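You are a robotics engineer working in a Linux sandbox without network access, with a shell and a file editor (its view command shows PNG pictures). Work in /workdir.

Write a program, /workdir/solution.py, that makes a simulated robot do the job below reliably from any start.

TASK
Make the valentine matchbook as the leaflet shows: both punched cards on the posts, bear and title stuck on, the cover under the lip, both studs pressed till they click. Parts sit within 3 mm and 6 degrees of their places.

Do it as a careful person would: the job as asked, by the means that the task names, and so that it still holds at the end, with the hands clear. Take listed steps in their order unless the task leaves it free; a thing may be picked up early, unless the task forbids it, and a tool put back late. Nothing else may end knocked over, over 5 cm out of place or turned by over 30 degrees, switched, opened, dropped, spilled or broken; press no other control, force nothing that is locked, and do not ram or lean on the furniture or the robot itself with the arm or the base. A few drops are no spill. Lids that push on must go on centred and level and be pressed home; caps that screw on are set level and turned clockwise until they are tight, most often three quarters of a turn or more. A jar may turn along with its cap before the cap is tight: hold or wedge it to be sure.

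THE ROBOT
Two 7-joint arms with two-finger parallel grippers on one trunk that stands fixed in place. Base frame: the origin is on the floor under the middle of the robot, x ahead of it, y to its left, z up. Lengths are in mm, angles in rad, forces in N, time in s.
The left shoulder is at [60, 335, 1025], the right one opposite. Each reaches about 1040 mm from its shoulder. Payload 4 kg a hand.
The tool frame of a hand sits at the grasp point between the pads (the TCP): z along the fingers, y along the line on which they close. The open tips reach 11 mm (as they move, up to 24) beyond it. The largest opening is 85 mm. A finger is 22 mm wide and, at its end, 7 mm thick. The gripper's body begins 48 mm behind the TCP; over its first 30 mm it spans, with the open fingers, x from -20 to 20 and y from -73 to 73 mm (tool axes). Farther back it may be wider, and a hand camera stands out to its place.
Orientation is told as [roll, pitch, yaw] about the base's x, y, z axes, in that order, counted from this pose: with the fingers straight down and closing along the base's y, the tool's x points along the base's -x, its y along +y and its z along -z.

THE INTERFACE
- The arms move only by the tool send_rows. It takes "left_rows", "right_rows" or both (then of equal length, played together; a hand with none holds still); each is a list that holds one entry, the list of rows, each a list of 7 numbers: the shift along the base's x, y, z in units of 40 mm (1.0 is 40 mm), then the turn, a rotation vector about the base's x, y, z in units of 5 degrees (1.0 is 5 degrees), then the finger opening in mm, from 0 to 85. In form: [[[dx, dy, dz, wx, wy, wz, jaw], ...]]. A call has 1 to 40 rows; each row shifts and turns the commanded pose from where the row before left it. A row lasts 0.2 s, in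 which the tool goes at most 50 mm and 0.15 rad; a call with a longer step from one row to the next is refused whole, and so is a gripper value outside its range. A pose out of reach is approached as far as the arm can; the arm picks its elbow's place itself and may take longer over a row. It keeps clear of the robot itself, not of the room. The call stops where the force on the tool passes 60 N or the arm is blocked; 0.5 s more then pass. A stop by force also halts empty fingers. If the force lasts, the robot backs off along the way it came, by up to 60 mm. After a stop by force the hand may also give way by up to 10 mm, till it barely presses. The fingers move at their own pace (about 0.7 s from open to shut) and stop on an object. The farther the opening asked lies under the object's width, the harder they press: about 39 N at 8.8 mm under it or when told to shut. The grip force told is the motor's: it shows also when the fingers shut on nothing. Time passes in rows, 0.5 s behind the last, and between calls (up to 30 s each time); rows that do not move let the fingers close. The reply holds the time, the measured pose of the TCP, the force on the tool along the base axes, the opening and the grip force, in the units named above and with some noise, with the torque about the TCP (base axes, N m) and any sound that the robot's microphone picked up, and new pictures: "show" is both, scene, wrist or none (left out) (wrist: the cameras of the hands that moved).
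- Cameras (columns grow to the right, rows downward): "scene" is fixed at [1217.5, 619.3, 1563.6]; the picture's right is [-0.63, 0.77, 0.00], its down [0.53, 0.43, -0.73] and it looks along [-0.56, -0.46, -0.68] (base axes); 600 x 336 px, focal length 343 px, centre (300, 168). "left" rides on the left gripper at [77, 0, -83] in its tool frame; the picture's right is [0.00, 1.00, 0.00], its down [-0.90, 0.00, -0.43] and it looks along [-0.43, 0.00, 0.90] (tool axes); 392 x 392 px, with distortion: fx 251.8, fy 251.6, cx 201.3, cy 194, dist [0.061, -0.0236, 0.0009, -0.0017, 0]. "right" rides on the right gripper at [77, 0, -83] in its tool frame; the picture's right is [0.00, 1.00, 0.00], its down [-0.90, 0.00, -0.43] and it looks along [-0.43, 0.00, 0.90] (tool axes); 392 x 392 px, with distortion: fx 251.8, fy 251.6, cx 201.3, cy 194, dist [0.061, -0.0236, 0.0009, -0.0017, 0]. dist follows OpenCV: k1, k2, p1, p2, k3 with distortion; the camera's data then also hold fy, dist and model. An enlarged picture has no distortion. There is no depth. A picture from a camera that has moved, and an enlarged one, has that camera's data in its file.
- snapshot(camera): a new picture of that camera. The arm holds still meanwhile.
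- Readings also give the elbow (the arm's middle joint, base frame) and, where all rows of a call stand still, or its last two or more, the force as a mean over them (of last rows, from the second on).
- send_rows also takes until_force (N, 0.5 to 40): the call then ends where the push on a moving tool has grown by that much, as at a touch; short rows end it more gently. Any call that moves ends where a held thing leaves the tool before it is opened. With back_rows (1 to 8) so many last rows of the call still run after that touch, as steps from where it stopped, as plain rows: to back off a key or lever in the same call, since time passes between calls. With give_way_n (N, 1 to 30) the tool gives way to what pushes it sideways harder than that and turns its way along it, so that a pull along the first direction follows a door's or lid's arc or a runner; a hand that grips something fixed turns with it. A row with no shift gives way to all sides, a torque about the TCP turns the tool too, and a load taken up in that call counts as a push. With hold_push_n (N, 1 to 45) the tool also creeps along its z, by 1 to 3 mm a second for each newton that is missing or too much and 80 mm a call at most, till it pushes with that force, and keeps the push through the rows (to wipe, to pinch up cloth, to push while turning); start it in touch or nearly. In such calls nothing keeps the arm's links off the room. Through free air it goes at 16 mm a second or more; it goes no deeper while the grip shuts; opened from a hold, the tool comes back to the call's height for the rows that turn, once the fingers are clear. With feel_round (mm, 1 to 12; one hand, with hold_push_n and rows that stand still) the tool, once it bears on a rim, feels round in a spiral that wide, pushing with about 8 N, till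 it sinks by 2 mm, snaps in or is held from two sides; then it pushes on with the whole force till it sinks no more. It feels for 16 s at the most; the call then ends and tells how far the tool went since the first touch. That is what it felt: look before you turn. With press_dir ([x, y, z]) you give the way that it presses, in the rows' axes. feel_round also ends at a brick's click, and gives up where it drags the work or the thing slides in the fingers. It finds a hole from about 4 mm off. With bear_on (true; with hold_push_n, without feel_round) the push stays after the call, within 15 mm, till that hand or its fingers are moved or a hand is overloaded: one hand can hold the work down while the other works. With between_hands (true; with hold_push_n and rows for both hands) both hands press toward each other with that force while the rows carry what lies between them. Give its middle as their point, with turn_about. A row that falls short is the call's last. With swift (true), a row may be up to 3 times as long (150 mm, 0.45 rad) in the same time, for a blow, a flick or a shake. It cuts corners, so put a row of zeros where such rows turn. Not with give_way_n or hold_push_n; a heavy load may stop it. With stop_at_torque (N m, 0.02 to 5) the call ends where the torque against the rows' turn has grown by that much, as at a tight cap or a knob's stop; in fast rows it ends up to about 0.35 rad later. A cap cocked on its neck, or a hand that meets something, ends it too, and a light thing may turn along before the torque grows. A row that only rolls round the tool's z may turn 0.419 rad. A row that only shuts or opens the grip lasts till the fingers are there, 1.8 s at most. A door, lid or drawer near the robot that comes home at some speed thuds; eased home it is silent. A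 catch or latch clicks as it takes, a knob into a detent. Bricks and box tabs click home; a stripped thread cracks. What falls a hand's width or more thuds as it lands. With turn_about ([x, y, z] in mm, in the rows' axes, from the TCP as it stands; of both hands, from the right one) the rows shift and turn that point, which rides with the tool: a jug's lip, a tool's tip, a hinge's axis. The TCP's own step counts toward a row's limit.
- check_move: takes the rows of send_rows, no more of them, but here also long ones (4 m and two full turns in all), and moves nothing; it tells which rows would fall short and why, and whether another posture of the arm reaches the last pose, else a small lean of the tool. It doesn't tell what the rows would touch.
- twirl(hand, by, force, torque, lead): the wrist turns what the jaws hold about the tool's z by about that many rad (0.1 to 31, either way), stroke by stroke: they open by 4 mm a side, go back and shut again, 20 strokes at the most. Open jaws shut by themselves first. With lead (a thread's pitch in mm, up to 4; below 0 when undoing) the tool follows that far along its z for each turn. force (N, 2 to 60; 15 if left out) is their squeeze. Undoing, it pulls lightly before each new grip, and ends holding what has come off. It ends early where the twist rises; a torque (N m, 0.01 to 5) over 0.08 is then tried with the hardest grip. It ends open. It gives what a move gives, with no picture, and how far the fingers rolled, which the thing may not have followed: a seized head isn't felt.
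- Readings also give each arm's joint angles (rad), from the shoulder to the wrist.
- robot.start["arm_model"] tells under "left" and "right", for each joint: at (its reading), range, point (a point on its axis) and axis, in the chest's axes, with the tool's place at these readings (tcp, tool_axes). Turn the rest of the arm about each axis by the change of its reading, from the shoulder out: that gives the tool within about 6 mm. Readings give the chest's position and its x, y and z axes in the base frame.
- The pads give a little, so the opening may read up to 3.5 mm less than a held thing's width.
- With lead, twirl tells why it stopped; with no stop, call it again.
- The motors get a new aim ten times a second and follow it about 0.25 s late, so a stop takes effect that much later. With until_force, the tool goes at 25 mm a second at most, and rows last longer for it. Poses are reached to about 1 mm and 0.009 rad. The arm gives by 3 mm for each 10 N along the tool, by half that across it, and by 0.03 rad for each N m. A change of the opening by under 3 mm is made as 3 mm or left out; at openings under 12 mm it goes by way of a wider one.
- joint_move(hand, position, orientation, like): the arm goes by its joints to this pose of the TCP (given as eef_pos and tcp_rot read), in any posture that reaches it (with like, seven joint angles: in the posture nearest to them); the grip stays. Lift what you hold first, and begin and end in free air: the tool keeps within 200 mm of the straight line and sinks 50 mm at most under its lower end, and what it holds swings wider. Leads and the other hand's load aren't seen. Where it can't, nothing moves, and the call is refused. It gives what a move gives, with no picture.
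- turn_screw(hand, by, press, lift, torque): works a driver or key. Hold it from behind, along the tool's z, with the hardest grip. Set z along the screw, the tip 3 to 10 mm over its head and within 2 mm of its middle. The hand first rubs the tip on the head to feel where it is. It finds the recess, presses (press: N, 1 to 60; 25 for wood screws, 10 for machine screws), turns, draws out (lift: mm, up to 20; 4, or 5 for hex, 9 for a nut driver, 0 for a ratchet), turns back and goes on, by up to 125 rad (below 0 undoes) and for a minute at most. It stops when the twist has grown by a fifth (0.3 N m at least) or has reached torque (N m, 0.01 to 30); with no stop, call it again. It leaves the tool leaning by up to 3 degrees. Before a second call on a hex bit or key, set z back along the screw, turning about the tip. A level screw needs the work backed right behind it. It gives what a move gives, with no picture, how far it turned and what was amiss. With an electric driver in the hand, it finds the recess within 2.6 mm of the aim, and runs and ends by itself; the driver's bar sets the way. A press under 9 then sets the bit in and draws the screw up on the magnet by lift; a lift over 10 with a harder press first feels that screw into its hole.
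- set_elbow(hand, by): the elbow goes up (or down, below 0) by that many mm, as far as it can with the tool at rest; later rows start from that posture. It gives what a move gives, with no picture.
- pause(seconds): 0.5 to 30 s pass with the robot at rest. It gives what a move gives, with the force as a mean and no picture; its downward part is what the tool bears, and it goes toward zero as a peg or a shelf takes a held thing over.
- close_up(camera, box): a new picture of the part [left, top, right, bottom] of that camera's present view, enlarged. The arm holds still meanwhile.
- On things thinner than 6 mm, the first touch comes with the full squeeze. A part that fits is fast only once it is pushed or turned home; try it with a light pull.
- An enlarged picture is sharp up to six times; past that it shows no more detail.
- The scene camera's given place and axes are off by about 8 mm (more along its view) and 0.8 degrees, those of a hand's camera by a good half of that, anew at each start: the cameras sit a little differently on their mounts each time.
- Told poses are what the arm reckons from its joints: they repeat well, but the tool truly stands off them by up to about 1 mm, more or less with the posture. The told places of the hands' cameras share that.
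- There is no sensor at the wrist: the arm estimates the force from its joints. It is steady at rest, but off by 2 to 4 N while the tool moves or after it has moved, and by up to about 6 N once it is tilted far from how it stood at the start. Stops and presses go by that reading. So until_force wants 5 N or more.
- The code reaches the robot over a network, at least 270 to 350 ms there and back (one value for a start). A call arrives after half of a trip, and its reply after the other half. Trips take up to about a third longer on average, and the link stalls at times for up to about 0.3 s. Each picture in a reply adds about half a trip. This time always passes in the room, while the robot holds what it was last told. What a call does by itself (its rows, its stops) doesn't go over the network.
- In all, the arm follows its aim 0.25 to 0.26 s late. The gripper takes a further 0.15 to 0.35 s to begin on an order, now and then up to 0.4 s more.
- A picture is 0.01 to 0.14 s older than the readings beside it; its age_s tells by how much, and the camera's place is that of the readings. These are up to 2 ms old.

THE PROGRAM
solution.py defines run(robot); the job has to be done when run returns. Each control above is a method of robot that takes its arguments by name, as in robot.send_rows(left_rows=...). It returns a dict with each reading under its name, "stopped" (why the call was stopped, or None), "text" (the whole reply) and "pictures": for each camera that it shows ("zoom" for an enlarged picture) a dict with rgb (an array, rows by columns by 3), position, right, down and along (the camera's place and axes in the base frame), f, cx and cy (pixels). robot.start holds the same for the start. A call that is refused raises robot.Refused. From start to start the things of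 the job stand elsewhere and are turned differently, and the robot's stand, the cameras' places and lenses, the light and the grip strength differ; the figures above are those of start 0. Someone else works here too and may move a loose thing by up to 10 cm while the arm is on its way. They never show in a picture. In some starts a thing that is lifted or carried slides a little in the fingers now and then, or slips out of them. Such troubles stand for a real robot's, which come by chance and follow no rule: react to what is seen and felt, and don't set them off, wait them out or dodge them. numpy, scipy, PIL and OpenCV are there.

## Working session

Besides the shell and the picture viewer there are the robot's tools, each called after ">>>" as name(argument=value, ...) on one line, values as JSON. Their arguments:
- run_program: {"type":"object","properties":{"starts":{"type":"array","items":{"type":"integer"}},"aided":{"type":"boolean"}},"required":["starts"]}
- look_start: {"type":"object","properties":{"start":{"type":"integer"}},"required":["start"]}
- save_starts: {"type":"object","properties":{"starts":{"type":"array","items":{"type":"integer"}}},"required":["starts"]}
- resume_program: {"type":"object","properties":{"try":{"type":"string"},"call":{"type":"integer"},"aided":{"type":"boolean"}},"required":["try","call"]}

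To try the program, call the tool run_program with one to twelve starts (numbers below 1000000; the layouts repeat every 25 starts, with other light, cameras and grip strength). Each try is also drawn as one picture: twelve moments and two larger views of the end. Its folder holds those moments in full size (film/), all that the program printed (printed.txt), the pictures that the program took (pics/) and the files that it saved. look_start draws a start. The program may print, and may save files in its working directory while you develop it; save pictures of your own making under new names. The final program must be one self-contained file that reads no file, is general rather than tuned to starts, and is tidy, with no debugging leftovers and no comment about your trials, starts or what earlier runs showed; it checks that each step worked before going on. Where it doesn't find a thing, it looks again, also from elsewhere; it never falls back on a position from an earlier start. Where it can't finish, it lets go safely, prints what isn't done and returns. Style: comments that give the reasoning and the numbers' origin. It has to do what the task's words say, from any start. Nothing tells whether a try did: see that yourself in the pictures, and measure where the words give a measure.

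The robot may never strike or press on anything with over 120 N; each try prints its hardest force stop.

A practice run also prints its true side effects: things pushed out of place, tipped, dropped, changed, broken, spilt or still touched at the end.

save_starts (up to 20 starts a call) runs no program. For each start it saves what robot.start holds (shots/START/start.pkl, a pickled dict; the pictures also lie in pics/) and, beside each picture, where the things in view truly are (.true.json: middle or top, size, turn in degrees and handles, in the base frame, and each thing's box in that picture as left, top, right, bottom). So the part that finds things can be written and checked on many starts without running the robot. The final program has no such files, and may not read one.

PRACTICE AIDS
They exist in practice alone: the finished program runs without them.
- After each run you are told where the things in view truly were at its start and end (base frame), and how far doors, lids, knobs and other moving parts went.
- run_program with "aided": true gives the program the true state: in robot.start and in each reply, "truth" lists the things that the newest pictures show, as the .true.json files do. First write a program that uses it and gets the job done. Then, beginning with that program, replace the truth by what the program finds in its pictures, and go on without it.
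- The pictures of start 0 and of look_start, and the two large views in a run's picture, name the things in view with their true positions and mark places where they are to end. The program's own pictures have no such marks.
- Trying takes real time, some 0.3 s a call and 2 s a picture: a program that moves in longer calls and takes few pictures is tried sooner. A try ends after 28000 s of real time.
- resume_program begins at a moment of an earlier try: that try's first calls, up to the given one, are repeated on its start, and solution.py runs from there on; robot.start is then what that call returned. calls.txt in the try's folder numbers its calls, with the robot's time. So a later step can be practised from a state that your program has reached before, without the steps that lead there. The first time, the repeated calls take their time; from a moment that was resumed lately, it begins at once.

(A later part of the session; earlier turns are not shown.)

```bash
cd /workdir; cat src/a_base.py src/b_kit.py
```

```text
"""Make the valentine matchbook: cards on the posts, bear, cover, lip, studs, title.

Lengths are in mm, angles in degrees, forces in N.  Places on the book are given in the book's frame:
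origin in the middle of the back panel's upper face, y along the wrap toward the lip, z up.
The sizes of the parts were measured in enlarged pictures, their places on the book in the leaflet.
"""
import itertools
from contextlib import contextmanager, suppress
from functools import cache

import cv2
import numpy as np
from scipy.ndimage import gaussian_filter1d, map_coordinates, maximum_filter1d
from scipy.optimize import least_squares, linprog
from scipy.spatial.transform import Rotation

UP = np.array([0.0, 0.0, 1.0])
DOWN = np.diag([-1.0, 1.0, -1.0])           # tool axes at roll = pitch = yaw = 0
CAMERA = np.array([77.0, 0.0, -83.0])       # the hand camera's place in the tool frame
WRIST, REACH = 309.0, 722.0                 # arm model: wrist behind the TCP; shoulder to wrist is 731 at most
YAW_RANGE = {"left": (-35.0, 305.0), "right": (-305.0, 25.0)}   # what the last joint allows
POSTURE = (-40, 25, -45, 80, 20, 85, 100)   # joint angles at rest; the right arm's are counted as a mirror image


class Failure(Exception):
    """A step could not be done; the text says what was seen or felt."""


class Slip(Failure):
    """What the fingers held has left them."""


class GiveUp(Exception):
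    """Trying again has not helped."""


# ---------------------------------------------------------------- geometry

def vec(*values):
    return np.array(values, float)


def turn(rotvec):
    return Rotation.from_rotvec(np.radians(rotvec)).as_matrix()


def rotvec(matrix):
    return np.degrees(Rotation.from_matrix(matrix).as_rotvec())


def heading(angle):
    return vec(np.cos(np.radians(angle)), np.sin(np.radians(angle)), 0)


def bearing(direction):
    return np.degrees(np.arctan2(direction[1], direction[0]))


def orient(yaw, tilt=0.0, toward=0.0):
    """Tool axes for fingers pointing down at this yaw, the wrist then leant by tilt toward a bearing."""
    return turn(tilt * heading(toward + 90)) @ turn(yaw * UP) @ DOWN


def tip(opening):
    """How far the finger tips lie beyond the TCP: 11 mm open, 24.5 shut, on a 57.5 mm link."""
    return np.sqrt(57.5 ** 2 - (37 - (85.4 - opening) / 2) ** 2) - 33


class Frame:
    """A place with axes; calling it turns local coordinates into the base frame."""

    def __init__(self, origin, axes=np.eye(3)):
        self.origin, self.axes = np.array(origin, float), axes

    def __call__(self, *point):
        return self.origin + np.asarray(point[0] if len(point) == 1 else point, float) @ self.axes.T

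    def local(self, points):
        return (np.asarray(points, float) - self.origin) @ self.axes

    def moved(self, shift, spin=(0, 0, 0)):
        return Frame(self(shift), self.axes @ turn(spin))

    def seen_from(self, other):
        return Frame(other.local(self.origin), other.axes.T @ self.axes)

    def carried_by(self, other):
        return Frame(other(self.origin), other.axes @ self.axes)

    @property
    def yaw(self):
        return bearing(self.axes[:, 0])

    def level(self):
        return Frame(self.origin, turn(self.yaw * UP))


def posed(anchor, axes, point):
    """The pose that brings a point of the tool (anchor) to a point of the room."""
    return Frame(point - axes @ anchor, axes)


def raised(frame, by):
    return Frame(frame.origin + by * UP, frame.axes)


def near(a, b):
    """Whether two sightings are of one thing; the narrowest things here are 14 mm wide."""
    return np.linalg.norm((a - b)[:2]) < 13


def carrying(held, place):
    """The pose that brings a part, which sits in the tool's frame as `held`, to a place."""
    return Frame((0, 0, 0)).seen_from(held).carried_by(place)


# ---------------------------------------------------------------- pictures

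def tint(rgb, shade=0.33):
    """Colours on a log scale on which a shadow counts `shade` times as much as a change of hue."""
    logs = np.log(np.float32(rgb) + 10)
    return logs - (1 - shade) * logs.mean(-1, keepdims=True)


class Picture:
    """A picture whose camera pose is corrected by the calibration of the hand that took it."""

    def __init__(self, data, arm):
        self.data, self.arm = data, arm
        self.rgb = data["rgb"].astype(np.float32)
        axes = np.column_stack([data["right"], data["down"], data["along"]])
        self.told = Frame(data["position"] - arm.skew, Rotation.from_matrix(axes).as_matrix())
        self.eye = self.mounted(arm.mount, arm.bias)

    def mounted(self, mount, bias):
        return Frame(self.told.origin + bias, self.told.axes).moved(mount[:3], mount[3:])

    def pixels(self, points):
        d, local = self.data, self.eye.local(points)
        depth = np.maximum(local[..., 2], 1.0)
        x, y = np.clip(local[..., 0] / depth, -1.2, 1.2), np.clip(local[..., 1] / depth, -1.2, 1.2)
        k1, k2, p1, p2, k3 = d["dist"] if d.get("dist") is not None else np.zeros(5)
        r2 = x * x + y * y
        gain = 1 + r2 * (k1 + r2 * (k2 + r2 * k3))
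        u = x * gain + 2 * p1 * x * y + p2 * (r2 + 2 * x * x)
        v = y * gain + p1 * (r2 + 2 * y * y) + 2 * p2 * x * y
        return np.stack([d["cx"] + d["f"] * u, d["cy"] + d.get("fy", d["f"]) * v], -1)

    def sample(self, image, points):
        """Values of a one-channel image at 3-D points; NaN outside the picture."""
        px = self.pixels(points) - 0.5
        return map_coordinates(image, [px[..., 1], px[..., 0]], order=1, cval=np.nan)

    def pixel_size(self, point):
        return np.linalg.norm(point - self.eye.origin) / self.data["f"]

    def red(self):
        """The mat is dark blue-green, so every part stands out from it in the red channel."""
        return self.rgb[..., 0]

    def redness(self):
        """About 0.4 on a stud, 0.27 on the lip and the title, under 0.15 on all else near the board."""
        red, green, _ = cv2.split(cv2.GaussianBlur(self.rgb, (0, 0), 0.8))
        return (red - green) / (red + green + 20)

    def yellowness(self):
        """0.15 or more on the brass of posts and pins, about 0 on all else."""
        _, green, blue = cv2.split(cv2.GaussianBlur(self.rgb, (0, 0), 0.6))
        return (green - blue) / (green + blue + 100)

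    def colour(self, points):
        return np.nan_to_num([np.nanmedian(self.sample(self.rgb[..., k], points)) for k in range(3)])

    def likeness(self, colour, shade, limit):
        """Brightest where the picture has this colour; all that differs by over `limit` is equally dark."""
        change = tint(cv2.GaussianBlur(self.rgb, (0, 0), 0.8), shade) - tint(colour, shade)
        return -np.minimum(np.linalg.norm(change, axis=2), limit).astype(np.float32)


def plane_grid(frame, half_x, half_y, step):
    x, y = np.meshgrid(np.arange(-half_x, half_x + step / 2, step),
                       np.arange(-half_y, half_y + step / 2, step), indexing="ij")
    return frame(np.stack([x, y, 0 * x], -1))


class Outline:
    """Points along a flat part's edge, on its upper face, with their outward normals."""

    def __init__(self, corners, thickness, holes=(), spacing=2.0, margin=2.0):
        corners = np.array([(x, y, 0.0) for x, y in corners]).reshape(-1, 3)
        points, normals = [], []
        for a, b in zip(corners, np.roll(corners, -1, 0)):
            length = np.linalg.norm(b - a)
            inset = min(margin, length / 3)
            for s in np.linspace(inset, length - inset, max(1, int(length / spacing))):
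                points.append(a + (b - a) * s / length)
                normals.append(np.cross(b - a, UP) / length)
        for (x, y, radius), angle in itertools.product(holes, range(0, 360, 20)):
            points.append(vec(x, y, 0) + radius * heading(angle))
            normals.append(-heading(angle))
        self.corners, self.thickness = corners, thickness
        self.points, self.normals = np.array(points), np.array(normals)


def box(x0, x1, y0, y1):
    return [(x0, y0), (x1, y0), (x1, y1), (x0, y1)]


def trace(picture, image, frame, outline, reach):
    """Look up to `reach` across the outline for the step from bright inside to dark outside.

    Gives which points found one, the rays to it in the camera's axes, and each one's uncertainty.
    """
    pixel = picture.pixel_size(frame.origin)
    blur = max(reach / 8, pixel)
    s = np.arange(-reach - 2 * blur, reach + 2 * blur, blur / 2)
    lines = outline.points[:, None] + s[:, None] * outline.normals[:, None]
    profile = picture.sample(image, frame(lines))
    seen = np.isfinite(profile).all(1)
    fall = -gaussian_filter1d(np.nan_to_num(profile), 2, axis=1, order=1, mode="nearest")
    rows, peak = np.arange(len(fall)), fall[:, 3:-3].argmax(1) + 3
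    before, top, after = (fall[rows, peak + k] for k in (-1, 0, 1))
    seen &= (top >= before) & (top >= after) & (top > 0)
    if seen.any():
        seen &= top > 0.3 * np.percentile(top[seen], 75)
    offset = s[peak] + blur / 4 * (before - after) / np.minimum(before - 2 * top + after, -1e-6)
    found = outline.points + offset[:, None] * outline.normals
    # An edge that faces the camera shows its cut side too, which may pass for part or for ground.
    view = frame.local(picture.eye.origin) - outline.points
    side = outline.thickness * np.maximum((view * outline.normals).sum(1) / view[:, 2], 0)
    found -= 0.5 * side[:, None] * outline.normals
    return seen, picture.eye.local(frame(found[seen])), (max(reach / 8, 0.5 * pixel, 0.1) + side)[seen]


def misfit(eye, frame, outline, seen, rays, sigma):
    """By how many sigmas the traced rays miss the outline when the part lies at `frame`."""
    eye = eye.seen_from(frame)
    rays = rays @ eye.axes.T
    hits = eye.origin - rays * (eye.origin[2] / rays[:, 2:])
    return ((hits - outline.points[seen]) * outline.normals[seen]).sum(1) / sigma


def tamed(residuals):
    """Cauchy weighting, so that edges of fingers, shadows or print do not pull a fit."""
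    return np.sign(residuals) * np.sqrt(np.log1p(residuals ** 2))


FLAT = vec(20, 20, 0.01, 0.01, 0.01, 20)    # how free each of x, y, z and the three turns is in a fit


def fit(picture, image, frame, outline, reach=8.0, freedom=FLAT):
    """Draw an outline onto a part's edges, coarse to fine. Gives its frame and the points that agree."""
    change, agree = np.zeros(6), np.zeros(len(outline.points), bool)
    finest = max(min(reach, 1.2), 3 * picture.pixel_size(frame.origin))
    for r in np.geomspace(max(reach, finest), finest, 4):
        edges = trace(picture, image, frame.moved(change[:3], change[3:]), outline, r)
        if edges[0].sum() < 8:
            return frame, agree

        def errors(c):
            return misfit(picture.eye, frame.moved(c[:3], c[3:]), outline, *edges)

        change = least_squares(lambda c: np.r_[tamed(errors(c)), c / freedom], change,
                               x_scale=np.minimum(freedom, 1), method="lm").x
    agree[np.flatnonzero(edges[0])[np.abs(errors(change)) < 2.5]] = True
    return frame.moved(change[:3], change[3:]), agree


# ---------------------------------------------------------------- arms

class Arm:
    """One arm, worked in base coordinates that are corrected by its own small `bias`."""

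    def __init__(self, robot, side, shared):
        self.robot, self.side, self.shared = robot, side, shared
        sign = 1 if side == "left" else -1
        self.shoulder = vec(60, sign * 335, 1025)
        self.home = Frame((480, sign * 420, 1100), orient(sign * 90))     # higher than anything on the table
        self.lens = robot.start["pictures"][side]
        self.mount, self.bias, self.skew, self.skews = np.zeros(6), np.zeros(3), np.zeros(3), []
        self.jaw = 85.0
        self.aim = self.tool
        self.busy = False                   # while it has to stay where it is
        self.source = None                  # while it holds something: the pose in which it took it

    def call(self, control, **arguments):
        try:
            return getattr(self.robot, control)(**arguments)
        except self.robot.Refused as refusal:
            self.aim = self.tool
            raise Failure(f"the {self.side} arm refused {control}: {refusal}") from refusal

    def reading(self, name):
        return self.shared["reply"][f"{self.side}_{name}"]

    @property
    def tool(self):
        return Frame(self.reading("eef_pos") + self.bias,
                     Rotation.from_euler("xyz", self.reading("tcp_rot")).as_matrix() @ DOWN)

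    @property
    def support(self):
        """The upward force on the tool."""
        return self.reading("ft_force")[2]

    def lean_and_yaw(self, axes):
        """Split an orientation into a lean and a yaw within the wrist's range, so turns go the right way round."""
        back = -axes[:, 2]
        lean = np.degrees(np.arccos(np.clip(back[2], -1, 1))) * heading(bearing(back) + 90)
        yaw = bearing((turn(-lean) @ axes @ DOWN)[:, 0])
        middle = np.mean(YAW_RANGE[self.side])
        return np.r_[lean[:2], middle + (yaw - middle + 180) % 360 - 180]

    def reaches(self, pose):
        low, high = YAW_RANGE[self.side]
        return (np.linalg.norm(pose(0, 0, -WRIST) - self.shoulder) < REACH
                and low <= self.lean_and_yaw(pose.axes)[2] <= high)

    def between(self, start, goal, speed):
        """Poses from one to another, at steps of `speed` mm and at most 7.5 degrees."""
        a, b = self.lean_and_yaw(start.axes), self.lean_and_yaw(goal.axes)
        count = int(max(np.linalg.norm(goal.origin - start.origin) / speed, np.linalg.norm(b - a) / 7.5)) + 1
        return [Frame(origin, turn(vec(*angles[:2], 0)) @ orient(angles[2]))
                for origin, angles in zip(np.linspace(start.origin, goal.origin, count + 1), np.linspace(a, b, count + 1))]

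    def rows_to(self, pose, speed):
        rows = []
        for step in self.between(self.aim, pose, speed)[1:]:
            rows.append([*(step.origin - self.aim.origin) / 40, *rotvec(step.axes @ self.aim.axes.T) / 5, self.jaw])
            self.aim = step
        return rows

    def send(self, rows, rest=1, **options):
        rows = np.array(rows + [[0] * 6 + [self.jaw]] * rest, float).tolist()
        for first in range(0, len(rows), 40):
            reply = self.call("send_rows", **{f"{self.side}_rows": [rows[first:first + 40]]}, **options)
            self.shared["reply"] = reply
            self.shared["snaps"] += "heard: snap" in reply["text"]
            log_reply(self, reply)
            if reply["stopped"]:
                self.aim = self.tool
                if "left the tool" in reply["stopped"]:
                    self.source = None
                    raise Slip(f"something slipped out of the {self.side} hand")
                raise Failure(f"the {self.side} hand was stopped: {reply['stopped']}")

    def follow(self, *poses, speed=35.0, rest=1):
        """Go on from the commanded pose, as is right while touching something."""
< truncated lines 349-375 >
...ngles")).round(), self.tool.origin)
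        self.aim = self.tool

    def shift(self, by, speed=10.0, rest=1):
        self.follow(Frame(self.aim.origin + by, self.aim.axes), speed=speed, rest=rest)

    def go(self, *poses, speed=35.0, jaw=None):
        """Go through free air, from the measured pose so that errors do not add up."""
        self.aim = self.tool
        self.jaw = self.jaw if jaw is None else jaw
        self.follow(*poses, speed=speed)

    def lower(self, pose, *heights):
        """Come down over a pose by way of these heights.

        Joint friction scatters each stop by about 0.3 mm, so only half of what is left gets corrected.
        """
        self.go(raised(pose, heights[0]), speed=10)
        for height in heights[1:]:
            error = self.tool.seen_from(self.aim)
            self.aim = self.aim.moved(error.origin / 2, rotvec(error.axes) / 2)
            self.follow(raised(pose, height), speed=2)

    def grip(self, opening):
        self.jaw = opening
        self.send([], rest=5)
        return self.reading("grip_width")

    def seize(self, width, *openings):
        """Close on a thing of this width, to the first of these openings that gives a firm grip."""
        pose, before = self.aim, self.jaw
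        for opening in openings:
            if abs(self.grip(opening) - (width - 1)) < 2.5 and self.reading("grasp_force") > 10:      # the pads give
                self.source = pose
                return
        log("no grip", self.reading("grip_width"), self.reading("grasp_force"))
        self.grip(before)
        raise Failure(f"the {self.side} hand did not get a grip")

    def release(self, opening):
        self.source = None
        self.grip(opening)

    def press(self, force, step=2.0, depth=40.0):
        """Sink until the tool bears `force` more than now, or something clicks. Says whether it got that far.

        A force stop would make the other hand give way too, so this goes by steps. The arm yields
        aslant under load and would drag the loose wrap; each step takes that drift back.
        """
        base, start, snaps = self.support, self.tool.origin, self.shared["snaps"]
        for _ in range(int(depth / step)):
            drift = (start - self.tool.origin) * vec(1, 1, 0)
            self.shift(0.8 * drift - UP * step, speed=1.0, rest=2)
            if self.support - base >= force or self.shared["snaps"] > snaps:
                return True
        return False

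    def feel_round(self):
        """Feel for a hole within 4 mm. Such a call always ends with a stop."""
        with suppress(Failure):
            self.send([], rest=3, hold_push_n=5, feel_round=4, press_dir=[0, 0, -1])

    def ease(self):
        """Take the load off without dragging what the tool bears on."""
        self.follow(self.tool, speed=3, rest=2)

    def picture(self, data):
        """The told places of camera and tool disagree by a steady millimetre or so; the tool's is taken as right."""
        self.skews.append(data["position"] + self.bias - self.tool(CAMERA))
        self.skew = np.median(self.skews, axis=0)
        return Picture(data, self)

    def snapshot(self):
        return self.picture(self.call("snapshot", camera=self.side)["pictures"][self.side])

    def zoom(self, points, margin=10.0):
        """An enlarged picture that holds these points with a margin in mm around them."""
        tool = self.tool
        axes = tool.axes @ np.column_stack([(0, 1, 0), (-0.902, 0, -0.431), (-0.431, 0, 0.902)])
        view = Picture(dict(self.lens, position=tool(CAMERA) - self.bias + self.skew,
                            right=axes[:, 0], down=axes[:, 1], along=axes[:, 2]), self)
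        points, size = np.atleast_2d(points), view.rgb.shape[0]
        px = np.clip(view.pixels(points), 0, size)
        half = np.ptp(px, axis=0).max() / 2 + margin / view.pixel_size(points.mean(0))
        half = int(np.clip(half, size / 12 + 1, size / 2))
        u, v = np.clip((px.min(0) + px.max(0)) / 2, half, size - half).astype(int).tolist()
        reply = self.call("close_up", camera=self.side, box=[u - half, v - half, u + half, v + half])
        return self.picture(reply["pictures"]["zoom"])


# ---------------------------------------------------------------- the kit

WRAP_Z = 769.0                              # first guess of the wrap's height; each hand then feels it
MAT, TABLE = -11.0, -19.0                   # heights under the wrap's upper face
WRAP = Outline(box(-35, 35, -147, 82), 1.0, spacing=3)
POSTS, POST_TOP = ((18, 43), (-18, 43)), 6.6
CLOSED, COVER_TOP = Outline(box(-35, 35, -53, 51.5), 1.0, spacing=3), 7.3
LIP, LIP_TOP, STUD_TOP = Outline(box(-35, 35, 29, 51.5), 1.0), 7.8, 17.0
SOCKET = Outline([1.3 * heading(a)[:2] for a in range(0, 360, 20)], 0.0)
HOLDERS, HOLDER_TOP, HOLDER_FLOOR = ((-75, -160), (-75, -205)), -2.5, -6.7
CARD = Outline(box(-29, 29, -48, 48), 1.2, holes=[(-18, 41, 3), (18, 41, 3)])
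TITLE = Outline([(-28, -7), (28, -7), (28, 7), (-28, 7), (-20.4, 0)], 2.0)
BEAR = Outline([(-7.5, -32), (-2.8, -31.5), (-0.5, -29), (6.8, -28.1), (8.2, -26), (8.5, -23), (11.2, -19.8),
                (10.6, -18.3), (7.8, -17.8), (7.4, -13), (12.4, -4.6), (12.7, -0.7), (9, 5.1), (9.4, 15.5),
                (5.2, 16.9), (4.6, 26.1), (6, 30.4), (4.2, 32.1), (-0.8, 30.3), (-5.9, 32.2), (-7.6, 30.3),
                (-5.9, 25.6), (-6.2, 17.1), (-9.4, 15.8), (-9.4, 3.7), (-12, 0.9), (-12.8, -2.3), (-9.4, -10.8),
                (-6.8, -13.1), (-7.4, -18.1), (-11.2, -21.9), (-9.2, -24.3), (-10, -26), (-9.4, -30.5)], 2.4)

# Boxes (x0, x1, y0, y1, top, slant in x per height) that a hand keeps out of: table, board, the craft
# things behind the board, and the leaflet's slanting stand on its left with the ribs that prop it.
ROOM = [(-160, 900, -900, 900, TABLE, 0), (-105, 95, -300, 240, MAT, 0), (150, 900, -900, 900, 40, 0),
        (-135, -62, 258, 750, 250, 0.52), (-60, 110, 330, 750, 250, 0)]
# What stands on the board, in the same form: the plinth under the wrap, the parts' beds, the stud holders.
FIXTURES = [(-31, 31, -115, 62, -1, 0), (20, 50, 152, 218, 1, 0), (20, 50, -278, -212, 1, 0),
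            (-65, -55, 152, 188, 1, 0), (-75, -44, -269, -261, 1, 0)]
FIXTURES += [(x - 7, x + 7, y - 7, y + 7, HOLDER_TOP, 0) for x, y in HOLDERS]


def bounds(points):
    """The box under these points."""
    (x0, y0, _), (x1, y1, top) = np.min(points, 0), np.max(points, 0)
    return x0, x1, y0, y1, top, 0


def grown(boxes, sideways, upward):
    return np.add(boxes, (-sideways, sideways, -sideways, sideways, upward, 0)).tolist()


def heights(boxes, points):
    """How high the boxes stand at each point."""
    x0, x1, y0, y1, top, _ = np.transpose(boxes)
    x, y = points[:, :1], points[:, 1:2]
    return np.where((x0 <= x) & (x <= x1) & (y0 <= y) & (y <= y1), top, TABLE).max(1)


@cache
def hand_balls(opening):
    """Points and balls (x, y, z, radius) that stand for fingers, links, body, camera and wrist, in the tool frame."""
    end, half = tip(opening), opening / 2
    fingers = [(x, side * (half + out), end - back, 0) for x in (-11, -4, 4, 11) for side in (-1, 1)
               for out, back in ((0, 0), (0, 12), (0, 24), (7, 0), (7, 6), (14, 12), (14, 24))]
    links = [(0, side * (half / 2 + 30), -30, 18) for side in (-1, 1)]
    body = [(0, y, -63, 24) for y in (-50, -17, 17, 50)]
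    return np.array(fingers + links + body + [(77, 0, -95, 25)] + [(0, 0, z, 46) for z in range(-125, -310, -45)])


def clearance(pose, balls, boxes):
    """The least distance between a hand and boxes that stand on the ground; pose and boxes share one frame."""
    x, y, z = pose(balls[:, :3]).T[..., None]
    x0, x1, y0, y1, top, slant = np.transpose(boxes)
    gaps = np.stack([np.maximum(x0 + slant * z - x, x - x1 - slant * z), np.maximum(y0 - y, y - y1), z - top])
    distance = np.linalg.norm(np.maximum(gaps, 0), axis=0) + np.minimum(gaps.max(0), 0)
    return (distance - balls[:, 3:]).min()


def pinch(point, axes, opening, depth):
    """The pose in which the pads close round `point` and their lowest corner is `depth` under it."""
    slope = axes[2, 0]
    low = np.clip(25 * slope, -11, 11)      # the more the hand leans, the nearer its low corner the pad bears
    return posed(vec(-low, 0, tip(opening)), axes, point - UP * (depth - (11 - abs(low)) * abs(slope)))


def paint(corners, size, step, yaw):
    """A polygon as a mask on a square plane_grid, turned by yaw."""
    corners = np.array(corners)[:, :2] @ turn(yaw * UP)[:2, :2].T
    mask = np.zeros((int(2 * size / step + 1.5),) * 2, np.uint8)
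    cv2.fillPoly(mask, [np.round(((corners + size) / step)[:, ::-1] * 16).astype(np.int32)], 1, shift=4)
    return mask


def flatten(picture, image, frame, half_x, half_y, step):
    """A plane as seen from straight above; what is out of view gets the picture's median."""
    blur = max(0.5, 0.4 * step / picture.pixel_size(frame.origin))
    grid = plane_grid(frame, half_x, half_y, step)
    return cv2.merge([np.nan_to_num(picture.sample(channel, grid), nan=np.median(channel)).astype(np.float32)
                      for channel in cv2.split(cv2.GaussianBlur(image, (0, 0), blur))])


def sweep(picture, image, around, half, outline, yaws, step, rate):
    """Try a shape at all places and yaws on a plane. Gives the frame that `rate` scores best, and that score."""
    size = np.ceil((np.linalg.norm(outline.corners, axis=1).max() + 8) / step) * step
    flat = flatten(picture, image, around, half[0] + size, half[1] + size, step)
    best = (around, -np.inf)
    for yaw in yaws:
        score = rate(flat, paint(outline.corners, size, step, yaw).astype(np.float32), size, yaw)
        score = np.where(score <= 1, score, -1)         # a blank patch has no correlation
        i, j = np.unravel_index(score.argmax(), score.shape)
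        if score[i, j] > best[1]:
            best = (around.moved(vec(i * step - half[0], j * step - half[1], 0), yaw * UP), float(score[i, j]))
    return best


def widened(mask, pixels):
    return np.float32(cv2.distanceTransform(np.uint8(mask == 0), cv2.DIST_L2, cv2.DIST_MASK_PRECISE) <= pixels + 0.3)


def search(picture, image, around, half, outline, yaws, step=2.0, rim=8.0):
    """Where a bright shape with a dark rim fits best. Gives its frame and the correlation."""
    def rate(flat, shape, *_):
        return cv2.matchTemplate(flat, shape, cv2.TM_CCOEFF_NORMED, mask=widened(shape, rim / step))

    return sweep(picture, image, around, half, outline, yaws, step, rate)


class Part:
    """A flat part, pinched across x. Its bed is given on the board, its place on the book."""

    def __init__(self, name, outline, bed, place):
        self.name, self.outline, self.place = name, outline, vec(*place)
        self.bed = vec(*bed, outline.thickness + 1)
        self.half = np.abs(outline.corners).max(0)[:2]
        self.width = 2 * self.half[0]
        self.area = np.pad(2.0 * np.argwhere(paint(outline.corners, 50, 2, 0)) - 50, ((0, 0), (0, 1)))
        self.frame = None                   # where it was last known to lie
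        self.face = None                    # the picture in which it was first found, and its frame there
        self.lost = True                    # whenever it may not lie there

    def hunt(self, picture, around, half, yaws, step):
        """Its rough frame and a score. If it was never seen, it has to stand out from the dark mat."""
        if self.face is None:
            return search(picture, picture.red(), around, half, self.outline, yaws, step, 4)
        return self.recognise(picture, around, half, yaws, step)


class Card(Part):
    yaws = range(-90, 90, 10)               # its outline is the same both ways round; a fall does not turn it that far
    depth, least_depth = 3.8, 3.0           # how far the finger tips should, and must, get under its upper face

    def grips(self):
        """Points along y and leans; upright and near the middle if the room allows."""
        return [(y, lean) for ys in ((-10, -20, -33), (5, 20, 33, -38, 38)) for lean in range(0, 50, 10) for y in ys]

    @staticmethod
    def colour(picture, frame):
        return picture.colour(plane_grid(frame.moved((0, 22, 0)), 20, 12, 2))       # no finger hides this end

    def recognise(self, picture, around, half, yaws, step):
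        """By its hue alone, which is all that tells the pink card from the wrap."""
        return search(picture, picture.likeness(self.colour(*self.face), 0.1, 0.15), around, half, CARD, yaws, step, 6)

    def follow(self, picture, guess, freedom, reach=2):
        """Its exact frame, if the guess is right to within `reach`, and the share of its edge that was seen."""
        frame, agree = fit(picture, picture.likeness(self.colour(picture, guess), 0.33, 0.25), guess, CARD, reach, freedom)
        log("card", frame.seen_from(guess), rotvec(frame.seen_from(guess).axes), agree.mean())
        return frame, agree.mean()

    def see(self, picture, guess):
        """Its exact frame within 10 mm and 8 degrees of a guess, and a score."""
        image = picture.likeness(self.colour(picture, guess), 0.1, 0.15)
        frame, likeness = search(picture, image, guess, (10, 10), CARD, range(-8, 9, 2), 1, 4)
        frame, share = self.follow(picture, frame, vec(9, 9, 0.3, 0.5, 0.5, 9), 3)
        return frame, (likeness + share) / 2


class Sticker(Part):
    """It is pinched at `hold` along y and pinned down at `pin`. It is thick enough to be taken off a bare top.

    Its route from the bed does not run along any edge, over which it could tumble glue side up if it fell.
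    """

    yaws = range(-180, 180, 10)

    def __init__(self, name, outline, bed, place, hold, pin, route):
        super().__init__(name, outline, bed, place)
        self.hold, self.pin, self.route = hold, pin, route
        self.depth, self.least_depth = outline.thickness + 1.2, outline.thickness - 0.8

    def grips(self):
        return [(self.hold, 45)]            # so far over, the hand leaves room for the other

    def recognise(self, picture, around, half, yaws, step):
        """By its print as first seen, whatever lies behind it."""
        def rate(flat, shape, size, yaw):
            first, frame = self.face
            face = flatten(first, first.rgb, frame.moved((0, 0, 0), -yaw * UP), size, size, step)
            return cv2.matchTemplate(tint(flat), tint(face), cv2.TM_CCOEFF_NORMED, mask=shape)

        return sweep(picture, picture.rgb, around, half, self.outline, yaws, step, rate)

    def see(self, picture, guess):
        """Its exact frame within 8 mm and 12 degrees of a guess, and a score."""
        if self.face is not None:
            return self.recognise(picture, guess, (8, 8), np.arange(-12, 12.1, 0.75), 0.5)
        frame, likeness = self.hunt(picture, guess, (10, 10), range(-8, 9, 4), 1)
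        frame, agree = fit(picture, picture.red(), frame, self.outline, 3, vec(9, 9, 0.3, 0.1, 0.1, 9))
        return frame, (likeness + agree.mean()) / 2
```

```bash
cd /workdir; sed -n 345,378p src/a_base.py; cat src/c_job.py src/e_folds.py src/g_main.py
```

```text
                raise Failure(f"the {self.side} hand was stopped: {reply['stopped']}")

    def follow(self, *poses, speed=35.0, rest=1):
        """Go on from the commanded pose, as is right while touching something."""
        self.send([row for pose in poses for row in self.rows_to(pose, speed)], rest)

    def play(self, steps, speed):
        """Follow (pose, opening) pairs."""
        rows = []
        for pose, self.jaw in steps:
            rows += self.rows_to(pose, speed)
        self.send(rows, rest=2)

    def pose_at(self, angles):
        """Where the tool stands at these joint angles, by the arm's model."""
        model = self.robot.start["arm_model"][self.side]
        pose = Frame(model["tcp"], np.transpose(model["tool_axes"]))
        for change, point, axis in reversed(list(zip(angles - model["at"], model["point"], model["axis"]))):
            spin = turn(np.degrees(change) * np.array(axis))
            pose = Frame(point + spin @ (pose.origin - point), spin @ pose.axes)
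        return Frame(pose.origin + self.robot.start["chest position"], pose.axes)

    def unwind(self):
        """Take up the rest posture, every joint far from its ends. A joint move strays too far if it is over 100 degrees."""
        now, goal = np.array(self.reading("joint angles")), np.radians(POSTURE)
        stages = np.linspace(now, goal, int(np.degrees(np.abs(goal - now).max()) / 100) * 2 + 2)[1:-1]
        for pose, angles in [(self.pose_at(angles), angles) for angles in stages] + [(self.home, goal)]:
            self.shared["reply"] = self.call(
                "joint_move", hand=self.side, position=pose.origin.tolist(), like=angles.tolist(),
                orientation=Rotation.from_matrix(pose.axes @ DOWN).as_euler("xyz").tolist())
            log("unwound", self.side, np.degrees(self.reading("joint angles")).round(), self.tool.origin)
        self.aim = self.tool

    def shift(self, by, speed=10.0, rest=1):


# ---------------------------------------------------------------- the job

CORNER = vec(-11, 0, tip(0))                # the low corner of shut fingers when the camera is on the upper side
PRESSER = orient(118, 60, 118)              # the left hand's thin way in beside the right one, clear of the stand
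CALIBRATION_VIEWS = {                       # yaw, distance, lean, bearing of the lean, place along the wrap
    "right": [(-10, 280, 0, 180, -60), (-270, 230, 10, -90, -60), (-180, 200, 25, 180, -30), (-90, 140, 20, -90, 30)],
    "left": [(10, 280, 0, 180, 0), (270, 230, 10, 135, -30), (180, 200, 25, 180, -30), (90, 140, 15, 135, 20)]}


class Bench:
    """The two arms at the board: getting about, and finding the wrap."""

    def __init__(self, robot):
        self.shared = {"reply": robot.start, "snaps": 0}
        self.left, self.right = Arm(robot, "left", self.shared), Arm(robot, "right", self.shared)
        self.board = self.book = None       # the wrap where it first lay, and where it lies now

    def hands(self):
        return [arm for arm in (self.right, self.left) if not arm.busy]

    def free(self, arm, pose, opening, boxes=(), margin=1.0):
        return arm.reaches(pose) and clearance(pose.seen_from(self.board), hand_balls(opening), ROOM + list(boxes)) > margin

    def gate(self):
        """The left hand's way in and out, in front of the leaflet stand."""
        return Frame(self.board(-150, 130, 220), orient(70))

    def travel(self, arm, pose, jaw=None, height=55.0):
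        """Go up, over and down, with the finger tips at least `height` over the wrap on the way."""
        here, level = arm.tool, self.board.origin[2] + height + 24
        path = [raised(here, level - here.origin[2])] if here.origin[2] < level else []
        if arm is self.left and (self.board.local(here.origin)[1] > 260) != (self.board.local(pose.origin)[1] > 260):
            path.append(self.gate())
        if pose.origin[2] < level:
            path.append(raised(pose, level - pose.origin[2]))
        arm.go(*path, pose, jaw=jaw)
        error = arm.tool.seen_from(pose)
        if np.linalg.norm(error.origin) > 4 or np.linalg.norm(rotvec(error.axes)) > 3:
            raise Failure(f"the {arm.side} arm did not reach the pose asked of it")

    def rest(self, arm, jaw=None):
        self.travel(arm, arm.home, jaw)
        log("rest", arm.side, np.degrees(arm.reading("joint angles")).round())
        if arm.reading("joint angles")[5] < 0:      # the wrist has flipped over on the way
            arm.unwind()

    def make_way(self, arm):
        """Send the other hand to its rest, unless it is there or busy."""
        other = self.left if arm is self.right else self.right
        if not other.busy and np.linalg.norm(other.tool.origin - other.home.origin) > 20:
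            self.rest(other)

    def let_go(self, arm):
        """Put what the hand holds back where it came from, and lift the hand clear."""
        if arm.source is not None:
            with suppress(Failure):
                self.travel(arm, raised(arm.source, 12))
                arm.lower(arm.source, 5, 0.5)
            arm.release(arm.reading("grip_width") + 10)
        if arm.tool.origin[2] < WRAP_Z + 70:
            arm.go(raised(arm.tool, 30), speed=6)

    @contextmanager
    def guarded(self):
        """If what is done within fails, say why and free the hands, ready for another try."""
        try:
            yield
        except Failure as failure:
            print(f"trouble: {failure}")
            log("TROUBLE", failure); truth(self.left.robot, *(["stud"] if 'stud' in self.now else ["punched", "padded"]), cam="scene")
            for arm in self.hands():
                with suppress(Failure):
                    self.let_go(arm)
            checkpoint(self, "trouble")

    def viewpoint(self, arm, target, yaw, distance, lean=0.0, toward=None, aside=10.0):
        """A pose with the target `distance` from the camera and `aside` degrees off the fingers' direction.

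        The wrist leans toward the shoulder, or as asked, by as much more as reach and room need.
        """
        toward = bearing(arm.shoulder - target) if toward is None else toward
        anchor = CAMERA + distance * (turn(vec(0, -aside, 0)) @ UP)
        for more, swing in itertools.product(range(0, 45, 3), (0, -25, 25)):
            pose = posed(anchor, orient(yaw, lean + more, toward + swing), target)
            if self.free(arm, pose, 85, margin=12):
                return pose
        raise Failure(f"the {arm.side} hand cannot look at {np.round(target)}")

    def find_wrap(self):
        """Find the long bright wrap on the dark board, from high above."""
        for y in (-60, -200, 60):
            self.right.go(Frame((560, y, 1090), orient(-20, 10, 180)))
            picture = self.right.snapshot()
            frame, score = search(picture, picture.red(), Frame((640, y, WRAP_Z)), (159, 219), WRAP,
                                  range(-24, 25, 3), step=3, rim=18)
            frame, agree = fit(picture, picture.red(), frame, WRAP)
            log("wrap coarse", frame, score, agree.mean())
            if score > 0.7 and agree.mean() > 0.6:
                self.book = self.board = frame
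                return
        raise Failure("the wrap is not to be seen on the table")

    def calibrate(self, arm):
        """Find how the camera sits on its mount, from views of the wrap and a touch. Gives the wrap's frame."""
        shots = []
        for yaw, distance, lean, toward, y in CALIBRATION_VIEWS[arm.side]:
            self.travel(arm, self.viewpoint(arm, self.book(0, y, 0), yaw, distance, lean, toward, aside=18), jaw=85)
            picture = arm.zoom(self.book(WRAP.corners), margin=18)
            frame, agree = fit(picture, picture.red(), self.book, WRAP, 14, vec(20, 20, 5, 0.5, 0.5, 5))
            log("view", arm.side, yaw, frame, agree.mean())
            if agree.mean() > 0.45:
                shots.append((picture, trace(picture, picture.red(), frame, WRAP, 2.0)))
        if len(shots) < 3:
            raise Failure(f"the {arm.side} camera does not show the wrap well enough")
        seen = self.solve_mount(shots, self.book, 20.0)[1]
        axes = orient(-90, 30, -90) if arm is self.right else PRESSER
        self.travel(arm, posed(CORNER, axes, seen(0, -10, 7)), jaw=0)
        if not arm.press(5, depth=20):
            raise Failure("the wrap is not felt where it is seen")
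        height = arm.tool(CORNER)[2] + 0.3  # pad and card give that much under 5 N
        log("felt", seen, height, arm.reading("ft_force"))
        arm.shift(15 * UP)
        arm.mount, wrap = self.solve_mount(shots, raised(seen, height - seen.origin[2]), 0.1)
        return wrap

    @staticmethod
    def solve_mount(shots, guess, height_error):
        # Unknowns and their spreads: the mount, the wrap's place and yaw, and the arm's own error in each view.
        spread = np.r_[4, 4, 10, [0.3] * 3, 20, 20, height_error, 5, ([0.4] * 3 + [0.05] * 3) * len(shots)]

        def wrap(c):
            return guess.level().moved(c[6:9], c[9] * UP)

        def errors(c):
            return np.concatenate([misfit(p.mounted(c[:6] + own, 0), wrap(c), WRAP, *edges)
                                   for (p, edges), own in zip(shots, c[10:].reshape(-1, 6))])

        c = np.zeros(len(spread))
        for weigh in (lambda r: r / 3, tamed):
            c = least_squares(lambda c: np.r_[weigh(errors(c)), c / spread], c, x_scale=spread, method="lm").x
        log("mount", c[:6], wrap(c), "rms", np.median(np.abs(errors(c))))
        return c[:6], wrap(c)

    def set_up(self):
        """Find the wrap and bring both hands to agree on where it is."""
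        for arm in (self.left, self.right):
            arm.go(raised(arm.tool, arm.home.origin[2] - arm.tool.origin[2]))
            arm.unwind()
        self.find_wrap()
        self.book = self.board = self.calibrate(self.right)
        self.rest(self.right)
        self.left.bias = self.book.origin - self.calibrate(self.left).origin
        self.rest(self.left)


LIP_END = Outline(box(-35, 35, 50, 82), 1.0)


class Flap:
    """A narrow strip and a panel that hinge on one end of the back, and the hand that folds them.

    Pushing on the panel bends the inner crease alone, and card springs back. So each crease is first
    overbent by itself: the inner one by pushing, the outer one by pinching the panel and swinging it.
    """

    def __init__(self, book, arm, side, strip, x, edge):
        self.book, self.arm, self.side, self.strip, self.x, self.edge = book, arm, side, strip, x, edge

    def step(self, inner, outer, along, roll, pitch, opening, off=0.5, outside=0.0):
        """Pose and opening that put the outer finger's tip `along` the panel, `off` its outer face.

        inner and outer are the creases' angles; the wrist leans outward by roll, toward the robot by pitch.
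        """
        a, c = np.radians(inner), np.radians(inner + outer)
        out = 52 + self.strip * np.cos(a) + along * np.cos(c) + off * np.sin(c)
        up = -0.5 + self.strip * np.sin(a) + along * np.sin(c) - off * np.cos(c)
        axes = self.book.axes @ turn(vec(-self.side * roll, 0, 0)) @ orient(180, pitch, 180)
        anchor = vec(self.edge, -self.side * (opening / 2 + outside), tip(opening))
        return posed(anchor, axes, self.book(self.x, self.side * out, up)), opening

    def play(self, steps, speed):
        try:
            self.arm.play([self.step(*step) for step in steps], speed)
        except Slip:                        # the flap stays between the fingers, so folding can go on
            self.arm.play([self.step(*steps[-1])], speed)
        if VERBOSE: hinges(self.arm.robot, str(steps[-1][:2]))


class Folds(Placing):
    def fold_cover(self):
        left, right = self.left, self.right
        cover = Flap(self.book, right, -1, 7, 0, 0)
        self.hold_book()
        start = cover.step(0, 0, 93, 45, 0, 30, 3.7)[0]
        self.travel(right, raised(start, 30), jaw=30)
        self.fit_book(right.zoom(self.book(WRAP.corners)))
        cover.book = self.book
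        right.lower(cover.step(0, 0, 93, 45, 0, 30, 3.7)[0], 6, 0)
        cover.play([(0, 0, 85, 45, 0, 30, 4)], 3)
        cover.play([(3, 3, 84.5, 45, 0, 30, 4), (8, 7, 83, 45, 0, 30, 3), (17, 13, 78, 45, 0, 30, 2)]
                   + [(inner, 10, 75, 45, 0, 30) for inner in (35, 50, 65, 80, 95, 108, 118)], 8)
        cover.play([(105, 7, 75, 40, 5, 30), (95, 7, 75, 30, 10, 30), (85, 5, 75, 15, 20, 30), (77, 3, 75, 10, 30, 30)], 8)
        cover.play([(77, 3, 75, 10, 30, opening) for opening in (20, 10, 0, 0, 0)], 3)
        cover.play([(inner, 80 - inner, 75, 10, 30, 0) for inner in (60, 40, 20, 0, -22)], 2)
        cover.play([(-22, angle + 22, 75, 90 - angle, 30, 0) for angle in (88, 94)], 8)
        cover.play([(inner, 94 - inner, 75, -4, 30, 0) for inner in (0, 20, 35, 50)], 2)
        cover.play([(50, 44, 75, -4, 30, opening) for opening in (10, 20, 30)], 3)
        cover.play([(56, 56, 72, 5, 20, 30), (62, 62, 68, 25, 10, 30), (70, 70, 65, 45, 0, 30),
                    (76, 76, 65, 45, 0, 30, 2)], 8)
        cover.play([(76, 76, 65, 45, 0, opening, 2) for opening in (20, 10, 0)], 3)
        left.shift(8 * UP, speed=3, rest=0)
        left.shift(self.book.axes @ vec(-20, 30, 30), speed=10)
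        cover.play([(85, 85, 65, 45, 0, 0, 4), (90, 90, 62, 45, 0, 0, 7)], 5)
        if not right.press(10, depth=24):
            raise Failure("the right hand does not get the cover down")
        log("cover held", self.book.local(right.tool(0, 7, tip(0))), right.reading("ft_force"))
        hinges(right.robot, "cover down")

    def check_cover(self, picture):
        """The folded cover ends short of the posts: the card's pink shows between them, but not behind them."""
        card, cover = (tint(picture.colour(plane_grid(self.book.moved(middle), 10, half, 1)), 0.1)
                       for middle, half in (((2, 45, 2.4), 3), ((12, 26, COVER_TOP), 6)))
        log("cover check", np.linalg.norm(card - cover))
        if np.linalg.norm(card - cover) < 0.035:    # a third of what the two colours differ by
            raise Failure("the cover does not lie over the cards")

    def fold_lip(self):
        left = self.left
        lip = Flap(self.book, left, 1, 8, -22, -11)
        self.travel(left, raised(lip.step(0, 0, 32, 40, 30, 30, 4)[0], 25), jaw=30, height=35)
        picture = left.zoom(self.book(LIP_END.corners), margin=15)
        self.fit_book(picture, LIP_END)
        self.check_cover(picture)
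        lip.book = self.book
        left.lower(lip.step(0, 0, 28, 40, 30, 30, 4)[0], 8, 3, 0)
        lip.play([(0, 0, 18.5, 40, 30, 30, 4.3)], 3)
        lip.play([(3, 3, 18, 40, 30, 30, 3.5), (10, 8, 17, 40, 30, 30, 2.5), (22, 12, 15, 40, 30, 30, 1.5)]
                 + [(inner, 8, 13, 40, 30, 30) for inner in (42, 57, 72, 87, 102, 118)], 3)
        lip.play([(95, 7, 13, 30, 30, 30), (85, 5, 12, 20, 30, 30), (77, 3, 11, 10, 30, 30)], 3)
        lip.play([(77, 3, 11, 10, 30, opening) for opening in (20, 10, 0, 0, 0)], 3)
        lip.play([(inner, 80 - inner, 11, 10, 30, 0) for inner in (60, 40, 20, 0)] + [(0, 85, 11, 5, 30, 0)], 2)
        lip.play([(inner, 85 - inner, 11, 5, 30, 0) for inner in (20, 35, 50)], 2)
        lip.play([(50, 35, 11, 5, 30, opening) for opening in (10, 20, 30)], 3)
        lip.play([(56, 56, 12, 10, 30, 30), (62, 62, 13, 25, 30, 30), (70, 70, 13, 40, 30, 30)], 3)
        lip.play([(76, 76, 8, 42, 30, 30, 0.5, 7), (81, 81, 9, 45, 30, 30, 0.5, 7)], 1.5)
        lip.play([(81, 81, 9, 45, 30, opening, 0.5, 7) for opening in (25, 20, 15, 10, 0, 0, 0)], 3)
        lip.play([(85, 85, 9, 40, 30, 0, 0.5, 7)], 1)
        if not left.press(4, depth=14):
            raise Failure("the left hand does not get the lip down")
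        log("lip held", self.book.local(left.tool(-11, -7, tip(0))), left.reading("ft_force"))
        hinges(left.robot, "lip down")


class Matchbook(Studs):
    """The job, step by step."""

    def persist(self, step, *arguments, tries=6):
        """Repeat a step until it has worked."""
        for again in range(tries):
            with self.guarded():
                if again and self.book is not None and not self.left.busy:
                    self.look_at_book()
                return step(*arguments)
        raise GiveUp(f"gave up after {tries} tries")

    def find_parts(self):
        """Get to know how each part looks while it lies alone on its bed."""
        for part in sorted(self.parts, key=lambda part: part.bed[1]):
            if part.lost:
                self.find_part(part)

    def fold(self):
        """Fold both flaps. The left hand stays on the lip, which would spring back."""
        self.gather_studs(2)
        self.make_way(self.left)
        self.fold_cover(); checkpoint(self, "cover")
        self.fold_lip()
        self.left.busy = self.closed = True
        self.right.ease()
        self.right.shift(15 * UP, speed=4)

    def leave_lip(self):
        self.left.busy = False
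        self.left.ease()
        self.left.shift(20 * UP, speed=4)
        self.left.shift(self.book.axes @ vec(-20, 40, 20))

    def first_stud(self):
        self.fasten(18)
        hinges(self.left.robot, "stud 1")
        self.leave_lip()

    def steps(self):
        blue, pink, bear, title = self.parts
        return [("finding the wrap", self.persist, self.set_up),
                ("finding the parts", self.persist, self.find_parts),
                ("standing the studs up", self.gather_studs, 2),
                ("threading the blue card", self.persist, self.thread_card, blue),
                ("threading the pink card", self.persist, self.thread_card, pink),
                ("sticking the bear on", self.persist, self.stick, bear),
                ("folding cover and lip", self.fold),
                ("pressing the first stud in", self.persist, self.first_stud),
                ("pressing the second stud in", self.persist, self.fasten, -18),
                ("sticking the title on", self.persist, self.stick, title)]

    def make(self):
        steps = self.steps()
        steps = steps[getattr(self, "resume", 0):]  # DEBUG
        try:
            while steps:
                self.now = steps[0][0]  # DEBUG
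                _, step, *arguments = steps[0]
                step(*arguments)
                checkpoint(self, self.now)
                steps.pop(0)
        except Exception as trouble:        # whatever it was, the hands have to end empty and clear
            log("CRASH", where(), repr(trouble))
            print(f"stopped: {trouble}")
            for name, *_ in steps:
                print(f"not done: {name}")
        for arm in (self.right, self.left):
            with suppress(Failure):
                self.let_go(arm)
        for arm in (self.left, self.right):
            with suppress(Failure):
                arm.go(arm.home) if self.board is None else self.rest(arm)


def run(robot):
    Matchbook(robot).make()
```

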